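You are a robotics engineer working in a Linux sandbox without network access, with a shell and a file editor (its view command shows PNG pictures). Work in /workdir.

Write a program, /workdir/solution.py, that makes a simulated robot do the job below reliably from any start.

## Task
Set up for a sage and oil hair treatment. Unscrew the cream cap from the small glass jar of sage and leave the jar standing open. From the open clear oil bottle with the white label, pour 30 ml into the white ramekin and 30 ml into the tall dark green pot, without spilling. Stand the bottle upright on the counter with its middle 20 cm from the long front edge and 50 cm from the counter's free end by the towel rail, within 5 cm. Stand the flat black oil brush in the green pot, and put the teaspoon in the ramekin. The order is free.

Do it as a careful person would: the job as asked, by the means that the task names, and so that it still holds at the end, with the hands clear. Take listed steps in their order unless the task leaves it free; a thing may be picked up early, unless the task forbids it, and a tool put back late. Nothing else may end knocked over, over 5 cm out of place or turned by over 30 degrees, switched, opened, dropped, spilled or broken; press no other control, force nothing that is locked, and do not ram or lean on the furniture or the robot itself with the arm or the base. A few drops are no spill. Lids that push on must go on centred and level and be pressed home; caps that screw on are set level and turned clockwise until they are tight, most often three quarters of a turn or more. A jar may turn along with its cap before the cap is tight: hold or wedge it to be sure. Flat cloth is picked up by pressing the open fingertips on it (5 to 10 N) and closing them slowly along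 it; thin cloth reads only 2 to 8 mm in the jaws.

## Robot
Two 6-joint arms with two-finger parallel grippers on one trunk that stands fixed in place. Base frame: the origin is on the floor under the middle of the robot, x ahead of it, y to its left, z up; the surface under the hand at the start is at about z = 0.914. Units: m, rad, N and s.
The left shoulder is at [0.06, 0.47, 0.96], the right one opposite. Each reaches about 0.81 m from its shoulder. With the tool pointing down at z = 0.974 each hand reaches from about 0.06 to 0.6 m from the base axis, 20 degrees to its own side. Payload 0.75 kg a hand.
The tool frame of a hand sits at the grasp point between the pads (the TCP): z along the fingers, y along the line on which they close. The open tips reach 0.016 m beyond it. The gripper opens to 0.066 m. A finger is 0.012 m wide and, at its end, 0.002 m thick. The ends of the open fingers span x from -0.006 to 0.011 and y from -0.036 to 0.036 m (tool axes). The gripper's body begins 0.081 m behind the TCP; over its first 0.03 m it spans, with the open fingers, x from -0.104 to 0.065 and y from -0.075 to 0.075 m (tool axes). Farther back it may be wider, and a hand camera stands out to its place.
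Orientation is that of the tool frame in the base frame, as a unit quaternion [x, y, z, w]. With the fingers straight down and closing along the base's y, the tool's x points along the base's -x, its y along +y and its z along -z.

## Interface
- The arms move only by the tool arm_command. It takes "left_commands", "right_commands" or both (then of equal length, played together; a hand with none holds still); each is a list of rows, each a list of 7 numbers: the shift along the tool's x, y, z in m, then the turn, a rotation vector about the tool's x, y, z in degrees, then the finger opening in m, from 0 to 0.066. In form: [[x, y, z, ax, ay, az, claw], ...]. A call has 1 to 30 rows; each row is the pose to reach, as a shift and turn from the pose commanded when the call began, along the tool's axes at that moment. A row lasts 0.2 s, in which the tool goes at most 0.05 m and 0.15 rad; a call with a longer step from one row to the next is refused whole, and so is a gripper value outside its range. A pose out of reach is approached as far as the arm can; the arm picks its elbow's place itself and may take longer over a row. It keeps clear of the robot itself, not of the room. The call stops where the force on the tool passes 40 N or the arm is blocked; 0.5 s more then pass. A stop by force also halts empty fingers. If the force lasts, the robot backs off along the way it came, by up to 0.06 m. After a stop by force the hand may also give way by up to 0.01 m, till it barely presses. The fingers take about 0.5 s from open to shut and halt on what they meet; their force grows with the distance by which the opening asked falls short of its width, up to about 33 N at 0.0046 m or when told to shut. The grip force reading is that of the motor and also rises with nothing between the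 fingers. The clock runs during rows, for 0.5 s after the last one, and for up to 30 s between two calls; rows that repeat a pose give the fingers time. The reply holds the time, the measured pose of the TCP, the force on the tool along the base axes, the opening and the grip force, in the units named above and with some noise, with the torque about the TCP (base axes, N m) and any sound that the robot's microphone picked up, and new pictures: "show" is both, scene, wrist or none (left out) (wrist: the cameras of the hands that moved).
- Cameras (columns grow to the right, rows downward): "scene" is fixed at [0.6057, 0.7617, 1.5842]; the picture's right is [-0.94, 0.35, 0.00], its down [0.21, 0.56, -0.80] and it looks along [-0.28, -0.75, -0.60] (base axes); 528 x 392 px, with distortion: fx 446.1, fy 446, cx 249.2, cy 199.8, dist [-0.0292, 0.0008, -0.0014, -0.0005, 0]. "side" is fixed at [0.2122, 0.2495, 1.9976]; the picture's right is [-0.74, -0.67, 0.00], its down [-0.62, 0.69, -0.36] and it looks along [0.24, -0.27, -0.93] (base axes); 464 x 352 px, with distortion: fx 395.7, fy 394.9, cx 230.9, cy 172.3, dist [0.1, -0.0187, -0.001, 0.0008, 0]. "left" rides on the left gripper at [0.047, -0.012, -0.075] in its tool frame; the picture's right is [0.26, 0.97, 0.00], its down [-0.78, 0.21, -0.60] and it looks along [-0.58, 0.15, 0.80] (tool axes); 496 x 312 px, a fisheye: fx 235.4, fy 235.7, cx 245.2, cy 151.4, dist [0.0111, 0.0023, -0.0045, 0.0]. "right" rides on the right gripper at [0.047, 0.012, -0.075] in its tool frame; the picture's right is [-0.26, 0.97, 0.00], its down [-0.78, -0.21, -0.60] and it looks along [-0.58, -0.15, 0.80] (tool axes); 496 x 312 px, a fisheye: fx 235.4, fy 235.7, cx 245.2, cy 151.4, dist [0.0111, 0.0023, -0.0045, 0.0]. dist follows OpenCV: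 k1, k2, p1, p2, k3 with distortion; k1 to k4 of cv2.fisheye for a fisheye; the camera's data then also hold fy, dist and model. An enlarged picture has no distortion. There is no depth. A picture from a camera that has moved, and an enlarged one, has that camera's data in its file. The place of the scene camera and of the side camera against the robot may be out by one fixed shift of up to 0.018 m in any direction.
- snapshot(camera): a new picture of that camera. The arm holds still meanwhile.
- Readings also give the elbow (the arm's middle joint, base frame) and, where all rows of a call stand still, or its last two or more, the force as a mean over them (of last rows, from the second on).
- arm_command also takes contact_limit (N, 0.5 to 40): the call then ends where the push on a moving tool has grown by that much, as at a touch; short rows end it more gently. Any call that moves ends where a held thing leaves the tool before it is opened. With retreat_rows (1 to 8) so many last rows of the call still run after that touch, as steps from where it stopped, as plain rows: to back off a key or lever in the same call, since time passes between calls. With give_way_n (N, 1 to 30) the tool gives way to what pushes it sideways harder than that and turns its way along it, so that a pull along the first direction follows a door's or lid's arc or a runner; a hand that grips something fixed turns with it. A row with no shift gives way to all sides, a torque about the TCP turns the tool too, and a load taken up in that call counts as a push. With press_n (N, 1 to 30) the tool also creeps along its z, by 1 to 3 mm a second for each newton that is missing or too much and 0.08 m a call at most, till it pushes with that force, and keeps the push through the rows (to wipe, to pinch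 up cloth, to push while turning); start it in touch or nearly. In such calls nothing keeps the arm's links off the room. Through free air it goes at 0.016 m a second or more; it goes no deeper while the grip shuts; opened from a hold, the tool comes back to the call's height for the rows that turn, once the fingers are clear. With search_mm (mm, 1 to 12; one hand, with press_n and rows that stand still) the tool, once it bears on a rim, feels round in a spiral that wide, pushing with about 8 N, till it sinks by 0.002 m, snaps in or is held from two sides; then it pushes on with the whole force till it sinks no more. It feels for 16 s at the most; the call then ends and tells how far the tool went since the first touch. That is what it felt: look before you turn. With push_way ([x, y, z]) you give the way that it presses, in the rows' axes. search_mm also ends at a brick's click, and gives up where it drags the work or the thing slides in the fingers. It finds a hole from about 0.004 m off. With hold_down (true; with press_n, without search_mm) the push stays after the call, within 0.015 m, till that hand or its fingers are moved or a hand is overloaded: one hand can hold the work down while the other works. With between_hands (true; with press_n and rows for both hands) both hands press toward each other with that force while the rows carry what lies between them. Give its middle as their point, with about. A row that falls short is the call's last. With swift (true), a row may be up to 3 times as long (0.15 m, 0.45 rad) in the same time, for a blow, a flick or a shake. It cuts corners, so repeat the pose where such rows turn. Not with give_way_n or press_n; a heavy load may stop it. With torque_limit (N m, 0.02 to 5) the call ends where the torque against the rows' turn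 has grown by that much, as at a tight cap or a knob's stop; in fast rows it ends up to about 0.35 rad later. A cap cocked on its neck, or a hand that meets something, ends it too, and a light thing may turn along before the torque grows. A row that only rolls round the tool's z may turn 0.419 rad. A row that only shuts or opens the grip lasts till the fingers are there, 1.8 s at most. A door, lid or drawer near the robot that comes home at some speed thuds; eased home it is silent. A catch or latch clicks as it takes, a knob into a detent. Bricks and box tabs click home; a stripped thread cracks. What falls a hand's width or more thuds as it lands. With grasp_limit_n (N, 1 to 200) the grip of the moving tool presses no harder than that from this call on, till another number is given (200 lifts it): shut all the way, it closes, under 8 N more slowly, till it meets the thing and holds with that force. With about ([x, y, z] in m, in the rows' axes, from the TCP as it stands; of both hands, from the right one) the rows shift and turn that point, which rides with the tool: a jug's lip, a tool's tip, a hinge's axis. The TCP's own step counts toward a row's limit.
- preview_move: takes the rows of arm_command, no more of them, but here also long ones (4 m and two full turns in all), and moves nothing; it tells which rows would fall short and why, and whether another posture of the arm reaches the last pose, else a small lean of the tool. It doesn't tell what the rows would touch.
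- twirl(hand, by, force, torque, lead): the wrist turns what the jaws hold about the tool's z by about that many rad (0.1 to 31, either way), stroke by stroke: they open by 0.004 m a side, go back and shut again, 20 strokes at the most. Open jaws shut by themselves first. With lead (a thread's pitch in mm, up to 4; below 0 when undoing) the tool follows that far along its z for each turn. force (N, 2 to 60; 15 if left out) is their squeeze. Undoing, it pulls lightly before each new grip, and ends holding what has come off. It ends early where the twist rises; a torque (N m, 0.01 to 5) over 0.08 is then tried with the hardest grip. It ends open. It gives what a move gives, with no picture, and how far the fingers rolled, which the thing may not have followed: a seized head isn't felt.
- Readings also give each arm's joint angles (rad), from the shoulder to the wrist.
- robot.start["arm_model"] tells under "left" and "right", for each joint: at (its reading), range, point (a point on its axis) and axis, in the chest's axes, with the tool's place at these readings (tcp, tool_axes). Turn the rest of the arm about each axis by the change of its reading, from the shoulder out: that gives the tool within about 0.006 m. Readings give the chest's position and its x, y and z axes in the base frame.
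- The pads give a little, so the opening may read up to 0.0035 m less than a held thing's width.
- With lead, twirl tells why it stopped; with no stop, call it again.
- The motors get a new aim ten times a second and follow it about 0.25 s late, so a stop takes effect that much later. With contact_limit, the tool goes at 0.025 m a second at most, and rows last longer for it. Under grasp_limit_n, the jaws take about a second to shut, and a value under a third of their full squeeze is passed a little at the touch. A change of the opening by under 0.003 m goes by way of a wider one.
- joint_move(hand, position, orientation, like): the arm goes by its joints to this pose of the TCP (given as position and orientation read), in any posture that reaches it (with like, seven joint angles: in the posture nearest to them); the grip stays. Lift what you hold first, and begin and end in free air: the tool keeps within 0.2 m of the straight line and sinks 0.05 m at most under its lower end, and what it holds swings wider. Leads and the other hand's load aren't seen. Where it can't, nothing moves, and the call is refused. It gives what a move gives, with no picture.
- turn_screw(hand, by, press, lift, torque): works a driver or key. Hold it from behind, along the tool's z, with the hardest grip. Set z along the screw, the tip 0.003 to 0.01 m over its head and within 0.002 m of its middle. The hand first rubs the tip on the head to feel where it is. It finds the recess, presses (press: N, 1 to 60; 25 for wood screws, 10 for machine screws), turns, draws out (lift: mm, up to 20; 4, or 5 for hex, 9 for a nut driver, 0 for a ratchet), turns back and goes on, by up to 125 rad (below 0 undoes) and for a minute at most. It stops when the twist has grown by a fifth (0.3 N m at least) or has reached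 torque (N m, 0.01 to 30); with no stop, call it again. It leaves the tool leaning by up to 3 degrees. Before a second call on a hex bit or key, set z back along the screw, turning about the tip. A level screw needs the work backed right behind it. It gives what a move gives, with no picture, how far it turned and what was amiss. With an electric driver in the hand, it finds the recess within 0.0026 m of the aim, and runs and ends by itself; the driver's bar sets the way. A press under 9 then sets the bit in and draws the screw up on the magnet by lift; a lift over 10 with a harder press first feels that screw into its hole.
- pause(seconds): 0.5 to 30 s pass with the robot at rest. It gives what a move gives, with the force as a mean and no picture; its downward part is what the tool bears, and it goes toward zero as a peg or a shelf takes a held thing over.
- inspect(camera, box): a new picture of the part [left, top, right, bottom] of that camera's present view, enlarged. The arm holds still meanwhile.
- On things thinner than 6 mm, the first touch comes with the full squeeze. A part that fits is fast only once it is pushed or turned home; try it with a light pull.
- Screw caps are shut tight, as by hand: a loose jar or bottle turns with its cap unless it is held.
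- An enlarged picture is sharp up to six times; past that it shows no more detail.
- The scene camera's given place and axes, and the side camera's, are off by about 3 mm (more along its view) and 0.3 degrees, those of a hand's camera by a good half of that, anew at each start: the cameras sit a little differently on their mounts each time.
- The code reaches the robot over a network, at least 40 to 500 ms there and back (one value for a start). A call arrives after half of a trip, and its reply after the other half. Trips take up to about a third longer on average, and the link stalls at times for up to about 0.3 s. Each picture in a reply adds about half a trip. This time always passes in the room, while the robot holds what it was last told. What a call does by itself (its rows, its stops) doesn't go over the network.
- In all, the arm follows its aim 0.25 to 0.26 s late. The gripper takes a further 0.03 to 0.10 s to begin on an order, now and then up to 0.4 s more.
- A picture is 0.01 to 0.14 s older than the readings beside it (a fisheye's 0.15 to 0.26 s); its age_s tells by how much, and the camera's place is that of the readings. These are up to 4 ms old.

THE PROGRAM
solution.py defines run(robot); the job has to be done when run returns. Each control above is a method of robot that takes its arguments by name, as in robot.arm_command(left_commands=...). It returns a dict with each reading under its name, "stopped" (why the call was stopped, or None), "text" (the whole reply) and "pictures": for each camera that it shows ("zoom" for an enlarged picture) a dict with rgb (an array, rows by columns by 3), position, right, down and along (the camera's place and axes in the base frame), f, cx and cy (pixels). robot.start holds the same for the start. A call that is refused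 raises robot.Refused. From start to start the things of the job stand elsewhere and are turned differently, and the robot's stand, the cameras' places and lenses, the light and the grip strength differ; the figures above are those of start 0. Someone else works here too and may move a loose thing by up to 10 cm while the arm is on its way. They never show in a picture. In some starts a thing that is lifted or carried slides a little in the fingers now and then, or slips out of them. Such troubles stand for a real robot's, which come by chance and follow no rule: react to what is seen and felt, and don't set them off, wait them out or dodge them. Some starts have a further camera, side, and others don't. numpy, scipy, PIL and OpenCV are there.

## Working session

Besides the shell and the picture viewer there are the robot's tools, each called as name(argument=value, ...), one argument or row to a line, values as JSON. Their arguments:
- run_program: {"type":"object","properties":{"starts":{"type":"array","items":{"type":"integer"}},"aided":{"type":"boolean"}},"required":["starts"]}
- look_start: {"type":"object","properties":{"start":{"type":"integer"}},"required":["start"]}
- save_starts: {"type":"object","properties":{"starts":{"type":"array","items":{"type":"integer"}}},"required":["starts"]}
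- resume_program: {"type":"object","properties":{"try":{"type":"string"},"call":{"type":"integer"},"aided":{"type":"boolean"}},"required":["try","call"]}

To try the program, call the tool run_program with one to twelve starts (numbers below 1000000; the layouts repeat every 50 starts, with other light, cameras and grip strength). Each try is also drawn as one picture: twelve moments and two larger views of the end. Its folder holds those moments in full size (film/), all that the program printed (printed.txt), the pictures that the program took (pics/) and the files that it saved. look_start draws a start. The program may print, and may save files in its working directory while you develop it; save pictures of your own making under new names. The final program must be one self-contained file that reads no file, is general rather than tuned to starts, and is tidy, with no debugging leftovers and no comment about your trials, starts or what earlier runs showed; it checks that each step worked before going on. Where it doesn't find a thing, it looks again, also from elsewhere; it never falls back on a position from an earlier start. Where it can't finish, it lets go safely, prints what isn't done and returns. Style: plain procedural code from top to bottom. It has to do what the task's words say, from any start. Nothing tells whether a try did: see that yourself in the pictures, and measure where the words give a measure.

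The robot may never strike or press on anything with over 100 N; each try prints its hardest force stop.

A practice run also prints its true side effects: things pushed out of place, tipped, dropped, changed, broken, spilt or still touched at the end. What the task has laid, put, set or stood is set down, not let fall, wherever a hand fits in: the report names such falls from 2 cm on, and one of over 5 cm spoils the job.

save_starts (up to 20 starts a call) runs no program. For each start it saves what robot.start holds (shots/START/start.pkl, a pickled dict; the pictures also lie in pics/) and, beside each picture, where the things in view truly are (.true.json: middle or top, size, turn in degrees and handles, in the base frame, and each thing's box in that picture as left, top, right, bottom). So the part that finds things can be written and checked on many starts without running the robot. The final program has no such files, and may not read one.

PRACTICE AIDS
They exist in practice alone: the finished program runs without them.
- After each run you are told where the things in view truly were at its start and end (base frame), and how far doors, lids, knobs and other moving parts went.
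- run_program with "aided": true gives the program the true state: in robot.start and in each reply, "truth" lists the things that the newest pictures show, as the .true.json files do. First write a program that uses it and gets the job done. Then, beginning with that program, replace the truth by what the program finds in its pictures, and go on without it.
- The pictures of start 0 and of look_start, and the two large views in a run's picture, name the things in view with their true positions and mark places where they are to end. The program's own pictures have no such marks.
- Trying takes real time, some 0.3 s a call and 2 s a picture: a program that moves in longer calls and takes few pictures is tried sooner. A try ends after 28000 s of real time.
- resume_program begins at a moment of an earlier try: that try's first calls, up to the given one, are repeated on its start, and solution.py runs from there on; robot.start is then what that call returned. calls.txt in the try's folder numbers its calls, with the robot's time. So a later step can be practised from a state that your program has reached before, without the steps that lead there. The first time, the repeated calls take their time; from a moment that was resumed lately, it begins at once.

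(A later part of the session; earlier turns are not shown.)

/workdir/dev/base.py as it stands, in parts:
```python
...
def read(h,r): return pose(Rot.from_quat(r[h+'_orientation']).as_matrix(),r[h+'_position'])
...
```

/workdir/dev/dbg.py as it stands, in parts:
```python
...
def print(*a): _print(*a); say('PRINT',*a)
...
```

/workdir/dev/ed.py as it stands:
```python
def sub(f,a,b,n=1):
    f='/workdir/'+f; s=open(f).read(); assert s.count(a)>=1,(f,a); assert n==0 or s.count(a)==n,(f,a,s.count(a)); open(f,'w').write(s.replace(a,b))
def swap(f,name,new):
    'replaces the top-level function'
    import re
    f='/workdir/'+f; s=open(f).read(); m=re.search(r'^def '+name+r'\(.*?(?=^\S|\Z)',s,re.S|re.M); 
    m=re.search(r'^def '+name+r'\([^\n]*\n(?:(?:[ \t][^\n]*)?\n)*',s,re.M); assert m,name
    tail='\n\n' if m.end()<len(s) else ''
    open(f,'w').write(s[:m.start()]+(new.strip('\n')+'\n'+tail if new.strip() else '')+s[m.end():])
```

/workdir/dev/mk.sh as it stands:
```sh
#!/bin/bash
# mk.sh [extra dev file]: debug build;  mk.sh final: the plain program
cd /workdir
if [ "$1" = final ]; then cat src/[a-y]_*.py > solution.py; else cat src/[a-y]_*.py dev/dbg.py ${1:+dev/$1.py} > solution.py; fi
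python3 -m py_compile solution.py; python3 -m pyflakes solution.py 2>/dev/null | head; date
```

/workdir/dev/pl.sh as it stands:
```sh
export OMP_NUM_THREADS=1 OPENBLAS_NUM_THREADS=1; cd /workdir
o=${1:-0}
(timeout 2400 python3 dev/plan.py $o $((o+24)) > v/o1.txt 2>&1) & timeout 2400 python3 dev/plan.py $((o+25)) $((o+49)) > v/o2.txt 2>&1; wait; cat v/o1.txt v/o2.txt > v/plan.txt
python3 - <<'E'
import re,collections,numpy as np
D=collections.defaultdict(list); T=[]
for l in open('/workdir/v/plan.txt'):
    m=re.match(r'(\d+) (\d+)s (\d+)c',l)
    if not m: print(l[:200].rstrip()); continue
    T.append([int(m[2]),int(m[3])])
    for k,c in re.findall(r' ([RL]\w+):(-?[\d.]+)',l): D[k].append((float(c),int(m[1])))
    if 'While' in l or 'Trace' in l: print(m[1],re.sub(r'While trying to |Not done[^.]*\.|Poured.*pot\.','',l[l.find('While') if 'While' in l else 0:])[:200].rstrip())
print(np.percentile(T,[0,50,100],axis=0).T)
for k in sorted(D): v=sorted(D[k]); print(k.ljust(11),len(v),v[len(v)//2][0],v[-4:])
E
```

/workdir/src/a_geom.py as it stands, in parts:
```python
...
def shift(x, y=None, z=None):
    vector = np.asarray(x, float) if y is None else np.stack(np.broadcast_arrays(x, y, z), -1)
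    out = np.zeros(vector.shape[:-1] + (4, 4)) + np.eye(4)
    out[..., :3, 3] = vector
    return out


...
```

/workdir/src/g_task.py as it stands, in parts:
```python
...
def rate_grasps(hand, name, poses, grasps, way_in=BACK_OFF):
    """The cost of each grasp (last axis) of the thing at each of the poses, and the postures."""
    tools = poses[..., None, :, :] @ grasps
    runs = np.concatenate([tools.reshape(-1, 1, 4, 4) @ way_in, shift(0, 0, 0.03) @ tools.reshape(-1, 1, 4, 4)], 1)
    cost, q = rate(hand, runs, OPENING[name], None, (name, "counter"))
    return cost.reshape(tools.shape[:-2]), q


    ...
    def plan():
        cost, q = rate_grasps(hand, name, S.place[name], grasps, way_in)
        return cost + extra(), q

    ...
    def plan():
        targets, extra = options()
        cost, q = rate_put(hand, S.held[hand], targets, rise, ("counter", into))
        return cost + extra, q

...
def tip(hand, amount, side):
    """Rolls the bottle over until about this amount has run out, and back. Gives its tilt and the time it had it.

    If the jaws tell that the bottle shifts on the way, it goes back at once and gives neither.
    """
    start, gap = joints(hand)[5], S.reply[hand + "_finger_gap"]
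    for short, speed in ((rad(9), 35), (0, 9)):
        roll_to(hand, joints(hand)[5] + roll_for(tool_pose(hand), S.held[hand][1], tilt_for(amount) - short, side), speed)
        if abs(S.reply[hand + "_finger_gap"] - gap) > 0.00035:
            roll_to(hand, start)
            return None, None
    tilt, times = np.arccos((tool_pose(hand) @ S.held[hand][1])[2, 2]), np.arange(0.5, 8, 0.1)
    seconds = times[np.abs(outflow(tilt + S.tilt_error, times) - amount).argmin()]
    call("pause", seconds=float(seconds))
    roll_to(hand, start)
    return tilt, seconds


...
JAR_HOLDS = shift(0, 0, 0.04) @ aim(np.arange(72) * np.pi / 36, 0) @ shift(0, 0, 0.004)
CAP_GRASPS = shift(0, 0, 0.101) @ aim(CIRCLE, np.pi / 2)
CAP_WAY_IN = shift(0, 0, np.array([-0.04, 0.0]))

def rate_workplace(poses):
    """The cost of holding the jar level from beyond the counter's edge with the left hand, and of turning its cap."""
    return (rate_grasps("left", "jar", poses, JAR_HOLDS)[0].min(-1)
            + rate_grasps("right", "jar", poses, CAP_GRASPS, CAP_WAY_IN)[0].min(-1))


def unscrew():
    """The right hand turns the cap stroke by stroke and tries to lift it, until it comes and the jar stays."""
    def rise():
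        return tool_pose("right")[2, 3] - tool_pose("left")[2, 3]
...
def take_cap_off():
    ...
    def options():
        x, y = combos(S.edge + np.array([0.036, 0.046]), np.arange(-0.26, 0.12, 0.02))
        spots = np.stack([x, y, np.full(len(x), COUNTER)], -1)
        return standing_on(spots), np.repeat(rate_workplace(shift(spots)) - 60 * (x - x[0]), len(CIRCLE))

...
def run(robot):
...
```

```bash
cd /workdir; cp -r src dev/src_bak13; python3 - <<'E'
exec(open('/workdir/dev/ed.py').read())
swap('src/g_task.py','rate_workplace','''def rate_workplace(poses):
    """The cost of holding the jar level from beyond the counter's edge with the left hand, and of turning its cap.

    It is higher where the right arm has no reach to spare.
    """
    turning, farther = [rate_grasps("right", "jar", shift(off, off, 0) @ poses, CAP_GRASPS, CAP_WAY_IN)[0].min(-1)
                        for off in (0, 0.007)]
    return rate_grasps("left", "jar", poses, JAR_HOLDS)[0].min(-1) + turning + 4 * np.isinf(farther)
''')
sub('src/g_task.py','np.arange(-0.26, 0.12, 0.02))','np.arange(-0.26, 0.12, 0.01))')
sub('src/g_task.py','np.arange(0.5, 8, 0.1)','np.arange(0.5, 3.6, 0.1)')
E
diff -r dev/src_bak13 src; cat dev/plan.py; nproc; free -g
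```

```text
diff -r dev/src_bak13/g_task.py src/g_task.py
284c284
<     tilt, times = np.arccos((tool_pose(hand) @ S.held[hand][1])[2, 2]), np.arange(0.5, 8, 0.1)
---
>     tilt, times = np.arccos((tool_pose(hand) @ S.held[hand][1])[2, 2]), np.arange(0.5, 3.6, 0.1)
452,454c452,458
<     """The cost of holding the jar level from beyond the counter's edge with the left hand, and of turning its cap."""
<     return (rate_grasps("left", "jar", poses, JAR_HOLDS)[0].min(-1)
<             + rate_grasps("right", "jar", poses, CAP_GRASPS, CAP_WAY_IN)[0].min(-1))
---
>     """The cost of holding the jar level from beyond the counter's edge with the left hand, and of turning its cap.
> 
>     It is higher where the right arm has no reach to spare.
>     """
>     turning, farther = [rate_grasps("right", "jar", shift(off, off, 0) @ poses, CAP_GRASPS, CAP_WAY_IN)[0].min(-1)
>                         for off in (0, 0.007)]
>     return rate_grasps("left", "jar", poses, JAR_HOLDS)[0].min(-1) + turning + 4 * np.isinf(farther)
482c486
<         x, y = combos(S.edge + np.array([0.036, 0.046]), np.arange(-0.26, 0.12, 0.02))
---
>         x, y = combos(S.edge + np.array([0.036, 0.046]), np.arange(-0.26, 0.12, 0.01))
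# kinematic dry run of the task layer with perfect perception: python3 dev/plan.py first last [verbose]
exec(open('/workdir/dev/lib.py').read())
import time,io,contextlib,traceback
class Fake:
    class Refused(Exception): pass
    def __init__(s):
        s.start=pickle.load(open('/workdir/shots/0/start.pkl','rb'))
        s.r={k:v for k,v in s.start.items() if k not in('pictures','arm_model')}; s.r['text']=''; s.calls=0; s.width=.04
        s.q={h:np.array(s.r[h+'_joint angles'])[[0,1,3,4,5,6]]*JOINT_SIGN[h] for h in HANDS}
    def arm_command(s,**kw):
        s.calls+=1
        for h in HANDS:
            rows=kw.get(h+'_commands')
            if not rows: continue
            assert len(rows)<=30
            T0=links(SHOULDER[h],s.q[h])[2]; P=T0
            for row in rows:
                T=T0@twist(np.r_[row[:3],np.radians(row[3:6])]); d=untwist(inv(P)@T); P=T
                assert norm(d[:3])<=.05 and norm(d[3:])<=.15,d
                s.q[h]=nearest(solve_links(SHOULDER[h],T),s.q[h]); assert not np.isnan(s.q[h]).any()
            s.r=dict(s.r); q=s.q[h]*JOINT_SIGN[h]; s.r[h+'_joint angles']=[q[0],q[1],0,*q[2:]]; s.r[h+'_position']=T[:3,3]; s.r[h+'_orientation']=Rotation.from_matrix(T[:3,:3]).as_quat()
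            s.r[h+'_finger_gap']=rows[-1][6] or s.width; s.r['clock']+=.2*len(rows)+.5
        return s.r
    def pause(s,seconds): s.r['clock']+=seconds; return s.r
    def twirl(s,**kw): s.r['clock']+=20; return s.r
DEAD_BAND=DEAD_BAND*1e-9
def sag(q): return np.zeros(6)
def survey():
    S.edge,S.end=L['edge'],L['end']
    for k,(x,y,yaw) in L['place'].items(): S.place[k]=shift(x,y,COUNTER)@spin(2,yaw*(k!='bottle'))
    if n>=50:
        rng=np.random.default_rng(n+1000); S.edge+=rng.normal(-.005,.004); S.end+=rng.normal(-.004,.002); d=np.r_[rng.normal(0,.004,2),0]
        for k in S.place: S.place[k]=shift(d+np.r_[rng.normal(0,.002,2),0])@S.place[k]
        for h in HANDS: S.error[h]=np.r_[rng.normal(0,1,6)*rad([.5,.5,.3,1.5,1.5,2]),rng.normal(0,.002,3)]
    if n>=1000:
        Ls=layouts()
        while True:
            S.place={}
            for k in THINGS:
                M=Ls[rng.integers(50)]; x,y,_=M['place'][k]; yaw=Ls[rng.integers(50)]['place'][k][2]+rng.normal(0,.15)
                new=shift(x-M['edge']+S.edge+rng.normal(0,.008),y-M['end']+S.end+rng.normal(0,.012),COUNTER)@spin(2,yaw*(k!='bottle')); b=placed_balls(k,new)
                S.edge+=1; gap=room_clearance(b[:,:3],b[:,3],{'counter':1}); S.edge-=1
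                if gap<.018 or (b[:,0]+b[:,3]).max()>S.edge+.335 or (b[:,0]-b[:,3]).min()<S.edge or (b[:,1]+b[:,3]).max()>S.end: break
                S.place[k]=new
            else: break
    elif n>=100:
        k=THINGS[rng.integers(6)]; old=S.place.pop(k)
        for _ in range(200):
            a,r=rng.uniform(0,6.28),rng.uniform(.03,.1); new=shift(r*np.cos(a),r*np.sin(a),0)@old; b=placed_balls(k,new)
            if room_clearance(b[:,:3],b[:,3],{'counter':1})>.008 and (b[:,0]-b[:,3]).min()>S.edge and (b[:,1]+b[:,3]).max()<S.end and (b[:,0]+b[:,3]).max()<S.edge+.3: break
        else: new=old
        S.place[k]=new; EV.append(f'[{k} {((new-old)[:2,3]*1000).round()}]')
def look_at(name,hand):
    S.robot.width=WIDTH[name]-.002
    if name=='bottle' and not S.label_known: S.label_known=True; S.place[name]=S.place[name]@spin(2,YAW)
def look_in_hand(hand): pass
def look_over(): pass
def look_again(): pass
def hand_picture(hand): pass
def close_ups(pose): return []
def track(name,p): return True
def read_oil(hand,p,least,most):
    left=120 if S.oil is None else (least+most)/2 if S.filling else S.oil
    if S.filling: S.poured[S.filling]+=S.oil-left
    S.oil,S.filling=left,None
def touch_down(hand,pose): glide(hand,pose)
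def leaning_in(name,v,p): return S.place[name],1
def check_place(n,p=()): pass
def see_bristles(h,p): return True
if os.environ.get('ONLY'):
    _att=attempt
    def attempt(text,step,*a,**k):
        if text.startswith('stand the bottle'): S.place['bottle']=shift(bottle_goal())
        return _att(text,step,*a,**k) if os.environ['ONLY'] in text or 'survey' in text else True
_reach=reach
def reach(hand,plan,look,claw=None):
    n=[0]
    def lk(): n[0]+=1; look()
    b,q=_reach(hand,plan,lk,claw); who=sys._getframe(1).f_code.co_name
    if who=='hover': who=sys._getframe(3).f_code.co_name
    if who=='grasp': who='g_'+sys._getframe(1).f_locals['name']
    if n[0]: EV.append(f"{hand[0].upper()}{who[:9]}:{plan()[0][b]:.1f}"+'*'*(n[0]-1)); 
    if VERB: print(hand,who,np.degrees(q[[0,-1]]).round())
    return b,q
VERB=len(sys.argv)>3
for n in range(int(sys.argv[1]),int(sys.argv[2])+1):
    L=layouts()[n%50]; YAW=np.random.default_rng(n).uniform(0,6.28) if n>=50 else L['place']['bottle'][2]; EV=[]; t0=time.time(); out=io.StringIO(); vars(S).clear(); R=Fake()
    try:
        with contextlib.redirect_stdout(sys.stdout if VERB else out): run(R)
    except Exception: EV.append(traceback.format_exc()[-500:])
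    print(n,f"{R.r['clock']:.0f}s {time.time()-t0:.0f}c",' '.join(EV),' '.join(dict.fromkeys(out.getvalue().split('\n')))[:300],flush=True)
2
               total        used        free      shared  buff/cache   available
Mem:               3           0           3           0           0           3
Swap:              0           0           0
```

```bash
cd /workdir; cp v/plan.txt v/plan_old.txt; time ONLY=jar bash dev/pl.sh 50
```

```text
67 unscrew the jar's cap: the right hand has no room or reach. put the jar back: its cap is still on.
85 unscrew the jar's cap: the right hand has no room or reach. put the jar back: its cap is still on.
97 unscrew the jar's cap: the right hand has no room or reach. put the jar back: its cap is still on.
[[115. 120. 166.]
 [  8.  12.  17.]]
Lg_jar      47 1.3 [(4.4, 61), (4.9, 84), (5.6, 76), (6.0, 62)]
Rg_jar      115 0.0 [(0.1, 69), (0.1, 79), (0.2, 55), (0.2, 81)]
Rreturn_ja  47 0.0 [(0.0, 98), (0.0, 99), (0.4, 94), (1.2, 65)]
Rset_aside  68 0.2 [(0.3, 94), (0.8, 92), (1.1, 51), (2.4, 56)]
Rtake_cap_  47 1.7 [(6.0, 76), (6.4, 61), (6.5, 62), (7.2, 82)]
real	5m10.800s
user	10m3.169s
sys	0m2.737s
```

```bash
cd /workdir; export OMP_NUM_THREADS=1 OPENBLAS_NUM_THREADS=1; grep "^67 \|^85 \|^97 " v/plan_old.txt v/plan.txt | cut -c1-420; (python3 dev/plan.py 67 67; python3 dev/plan.py 97 97) & /usr/bin/time -v python3 dev/plan.py 85 85 2>&1 | grep "^85\|Maximum res"; wait
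```

```text
v/plan.txt:67 161s 13c Rg_jar:0.0 Rset_aside:0.2 Rg_jar:0.0 Rset_aside:0.2 Rg_jar:0.0 Rset_aside:0.2 Rg_jar:0.0 Rset_aside:0.2 Rg_jar:0.0 Rset_aside:0.2 Rg_jar:0.0 Rset_aside:0.2 Rg_jar:0.0 Rset_aside:0.2 While trying to unscrew the jar's cap: the right hand has no room or reach. While trying to put the jar back: its cap is still on. Poured, by the level in the bottle: 0.0 ml into the ramekin, 0.0 ml into the pot. No
v/plan.txt:85 164s 12c Rg_jar:0.0 Rset_aside:0.2 Rg_jar:0.0 Rset_aside:0.2 Rg_jar:0.0 Rset_aside:0.2 Rg_jar:0.0 Rset_aside:0.2 Rg_jar:0.0 Rset_aside:0.2 Rg_jar:0.0 Rset_aside:0.2 Rg_jar:0.0 Rset_aside:0.2 While trying to unscrew the jar's cap: the right hand has no room or reach. While trying to put the jar back: its cap is still on. Poured, by the level in the bottle: 0.0 ml into the ramekin, 0.0 ml into the pot. No
v/plan.txt:97 166s 12c Rg_jar:0.0 Rset_aside:0.2 Rg_jar:0.0 Rset_aside:0.2 Rg_jar:0.0 Rset_aside:0.2 Rg_jar:0.0 Rset_aside:0.2 Rg_jar:0.0 Rset_aside:0.2 Rg_jar:0.0 Rset_aside:0.2 Rg_jar:0.0 Rset_aside:0.2 While trying to unscrew the jar's cap: the right hand has no room or reach. While trying to put the jar back: its cap is still on. Poured, by the level in the bottle: 0.0 ml into the ramekin, 0.0 ml into the pot. No
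67 318s 27c Rg_bottle:0.8 Rpour:4.1 Rpour:1.8 Rstand_bot:0.8 Rg_spoon:1.5 Rstow:1.0 Rg_jar:0.0 Rtake_cap_:1.7 Lg_jar:1.2 Rg_jar:0.0 Rset_aside:0.3 Rg_open ja:0.0 Rreturn_ja:0.0 Lg_brush:0.2 Lstow:0.0 Poured, by the level in the bottle: 33.8 ml into the ramekin, 33.0 ml into the pot. All done. 
97 335s 27c Rg_bottle:1.0* Rpour:4.1 Rpour:1.7 Rstand_bot:1.0 Rg_spoon:3.4 Rstow:2.7 Rg_jar:0.0 Rtake_cap_:1.6 Lg_jar:1.4 Rg_jar:0.1 Rset_aside:0.9 Rg_open ja:0.1 Rreturn_ja:0.0 Lg_brush:0.1 Lstow:0.0 Poured, by the level in the bottle: 33.8 ml into the ramekin, 33.0 ml into the pot. All done. 
```

```bash
cd /workdir; export OMP_NUM_THREADS=1 OPENBLAS_NUM_THREADS=1; head -3 v/plan_old.txt | cut -c1-400; python3 - <<'E'
import subprocess,resource
print(subprocess.run('python3 dev/plan.py 85 85',shell=True,capture_output=True,text=True).stdout)
print(resource.getrusage(resource.RUSAGE_CHILDREN).ru_maxrss/1024)
E
mv src src_new; cp -r dev/src_bak13 src; python3 - <<'E'
import subprocess,resource
print(subprocess.run('python3 dev/plan.py 85 85',shell=True,capture_output=True,text=True).stdout)
print(resource.getrusage(resource.RUSAGE_CHILDREN).ru_maxrss/1024)
E
rm -r src; mv src_new src; grep -n "3.6" src/g_task.py
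```

```text
1000 417s 42c Rg_bottle:12.7 Rset_aside:2.0 Rg_bottle:0.8 Rpour:4.5 Rset_aside:2.5 Lg_bottle:0.8 Lpour:1.7 Lset_aside:2.1 Rg_bottle:0.8 Rstand_bot:1.2 Rg_spoon:1.0 Rstow:1.0 Rg_jar:0.0 Rtake_cap_:1.7 Lg_jar:1.2 Rg_jar:0.0 Rset_aside:0.3 Rg_open ja:0.0 Rreturn_ja:0.0 Lg_brush:2.9 Lset_aside:0.4 Lg_brush:0.1 Lstow:0.0 Poured, by the level in the bottle: 33.8 ml into the ramekin, 33.0 ml into the pot
1001 339s 40c Rg_bottle:1.5 Rpour:4.2 Rpour:1.8 Rstand_bot:0.8 Rg_spoon:0.6 Rstow:0.5 Rg_jar:0.0 Rtake_cap_:1.7 Lg_jar:1.2 Rg_jar:0.0 Rset_aside:0.2 Rg_open ja:0.1 Rreturn_ja:0.0 Lg_brush:1.3 Lset_aside:0.4 Lg_brush:0.2 Lstow:0.0 Poured, by the level in the bottle: 33.8 ml into the ramekin, 33.0 ml into the pot. All done. 
1002 320s 32c Rg_bottle:0.9 Rpour:4.1 Rpour:1.7 Rstand_bot:1.0 Rg_spoon:0.6 Rstow:0.4 Rg_jar:0.0 Rtake_cap_:1.6 Lg_jar:1.2 Rg_jar:0.0 Rset_aside:0.2 Rg_open ja:0.1 Rreturn_ja:0.0 Lg_brush:0.8 Lstow:0.0 Poured, by the level in the bottle: 33.8 ml into the ramekin, 33.0 ml into the pot. All done. 
85 337s 28c Rg_bottle:11.8 Rset_aside:2.0 Rg_bottle:0.9 Rpour:4.1 Rpour:1.7 Rstand_bot:1.0 Rg_spoon:1.1 Rstow:0.4 Rg_jar:0.0 Rtake_cap_:1.8 Lg_jar:1.2 Rg_jar:0.1 Rset_aside:1.8 Rg_open ja:0.1 Rreturn_ja:0.0 Lg_brush:1.3 Lstow:0.0 Poured, by the level in the bottle: 33.8 ml into the ramekin, 33.0 ml into the pot. All done. 

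113.69140625
85 337s 26c Rg_bottle:11.8 Rset_aside:2.0 Rg_bottle:0.9 Rpour:4.1 Rpour:1.7 Rstand_bot:1.0 Rg_spoon:1.1 Rstow:0.4 Rg_jar:0.0 Rtake_cap_:2.3 Lg_jar:1.2 Rg_jar:0.0 Rset_aside:1.8 Rg_open ja:0.1 Rreturn_ja:0.0 Lg_brush:1.3 Lstow:0.0 Poured, by the level in the bottle: 33.8 ml into the ramekin, 33.0 ml into the pot. All done. 

106.9609375
284:    tilt, times = np.arccos((tool_pose(hand) @ S.held[hand][1])[2, 2]), np.arange(0.5, 3.6, 0.1)
```

```bash
cd /workdir; bash dev/mk.sh final; awk 'length>130' solution.py | wc -l; grep -n "open(\|pickle\|truth\|TODO\|debug" solution.py; wc -l solution.py; cp solution.py dev/final_033.py; md5sum solution.py
```

```text
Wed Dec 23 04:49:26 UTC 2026
0
2106 solution.py
ce02dd1ecfa9a71bf1a9babe0b3f2a3f  solution.py
```

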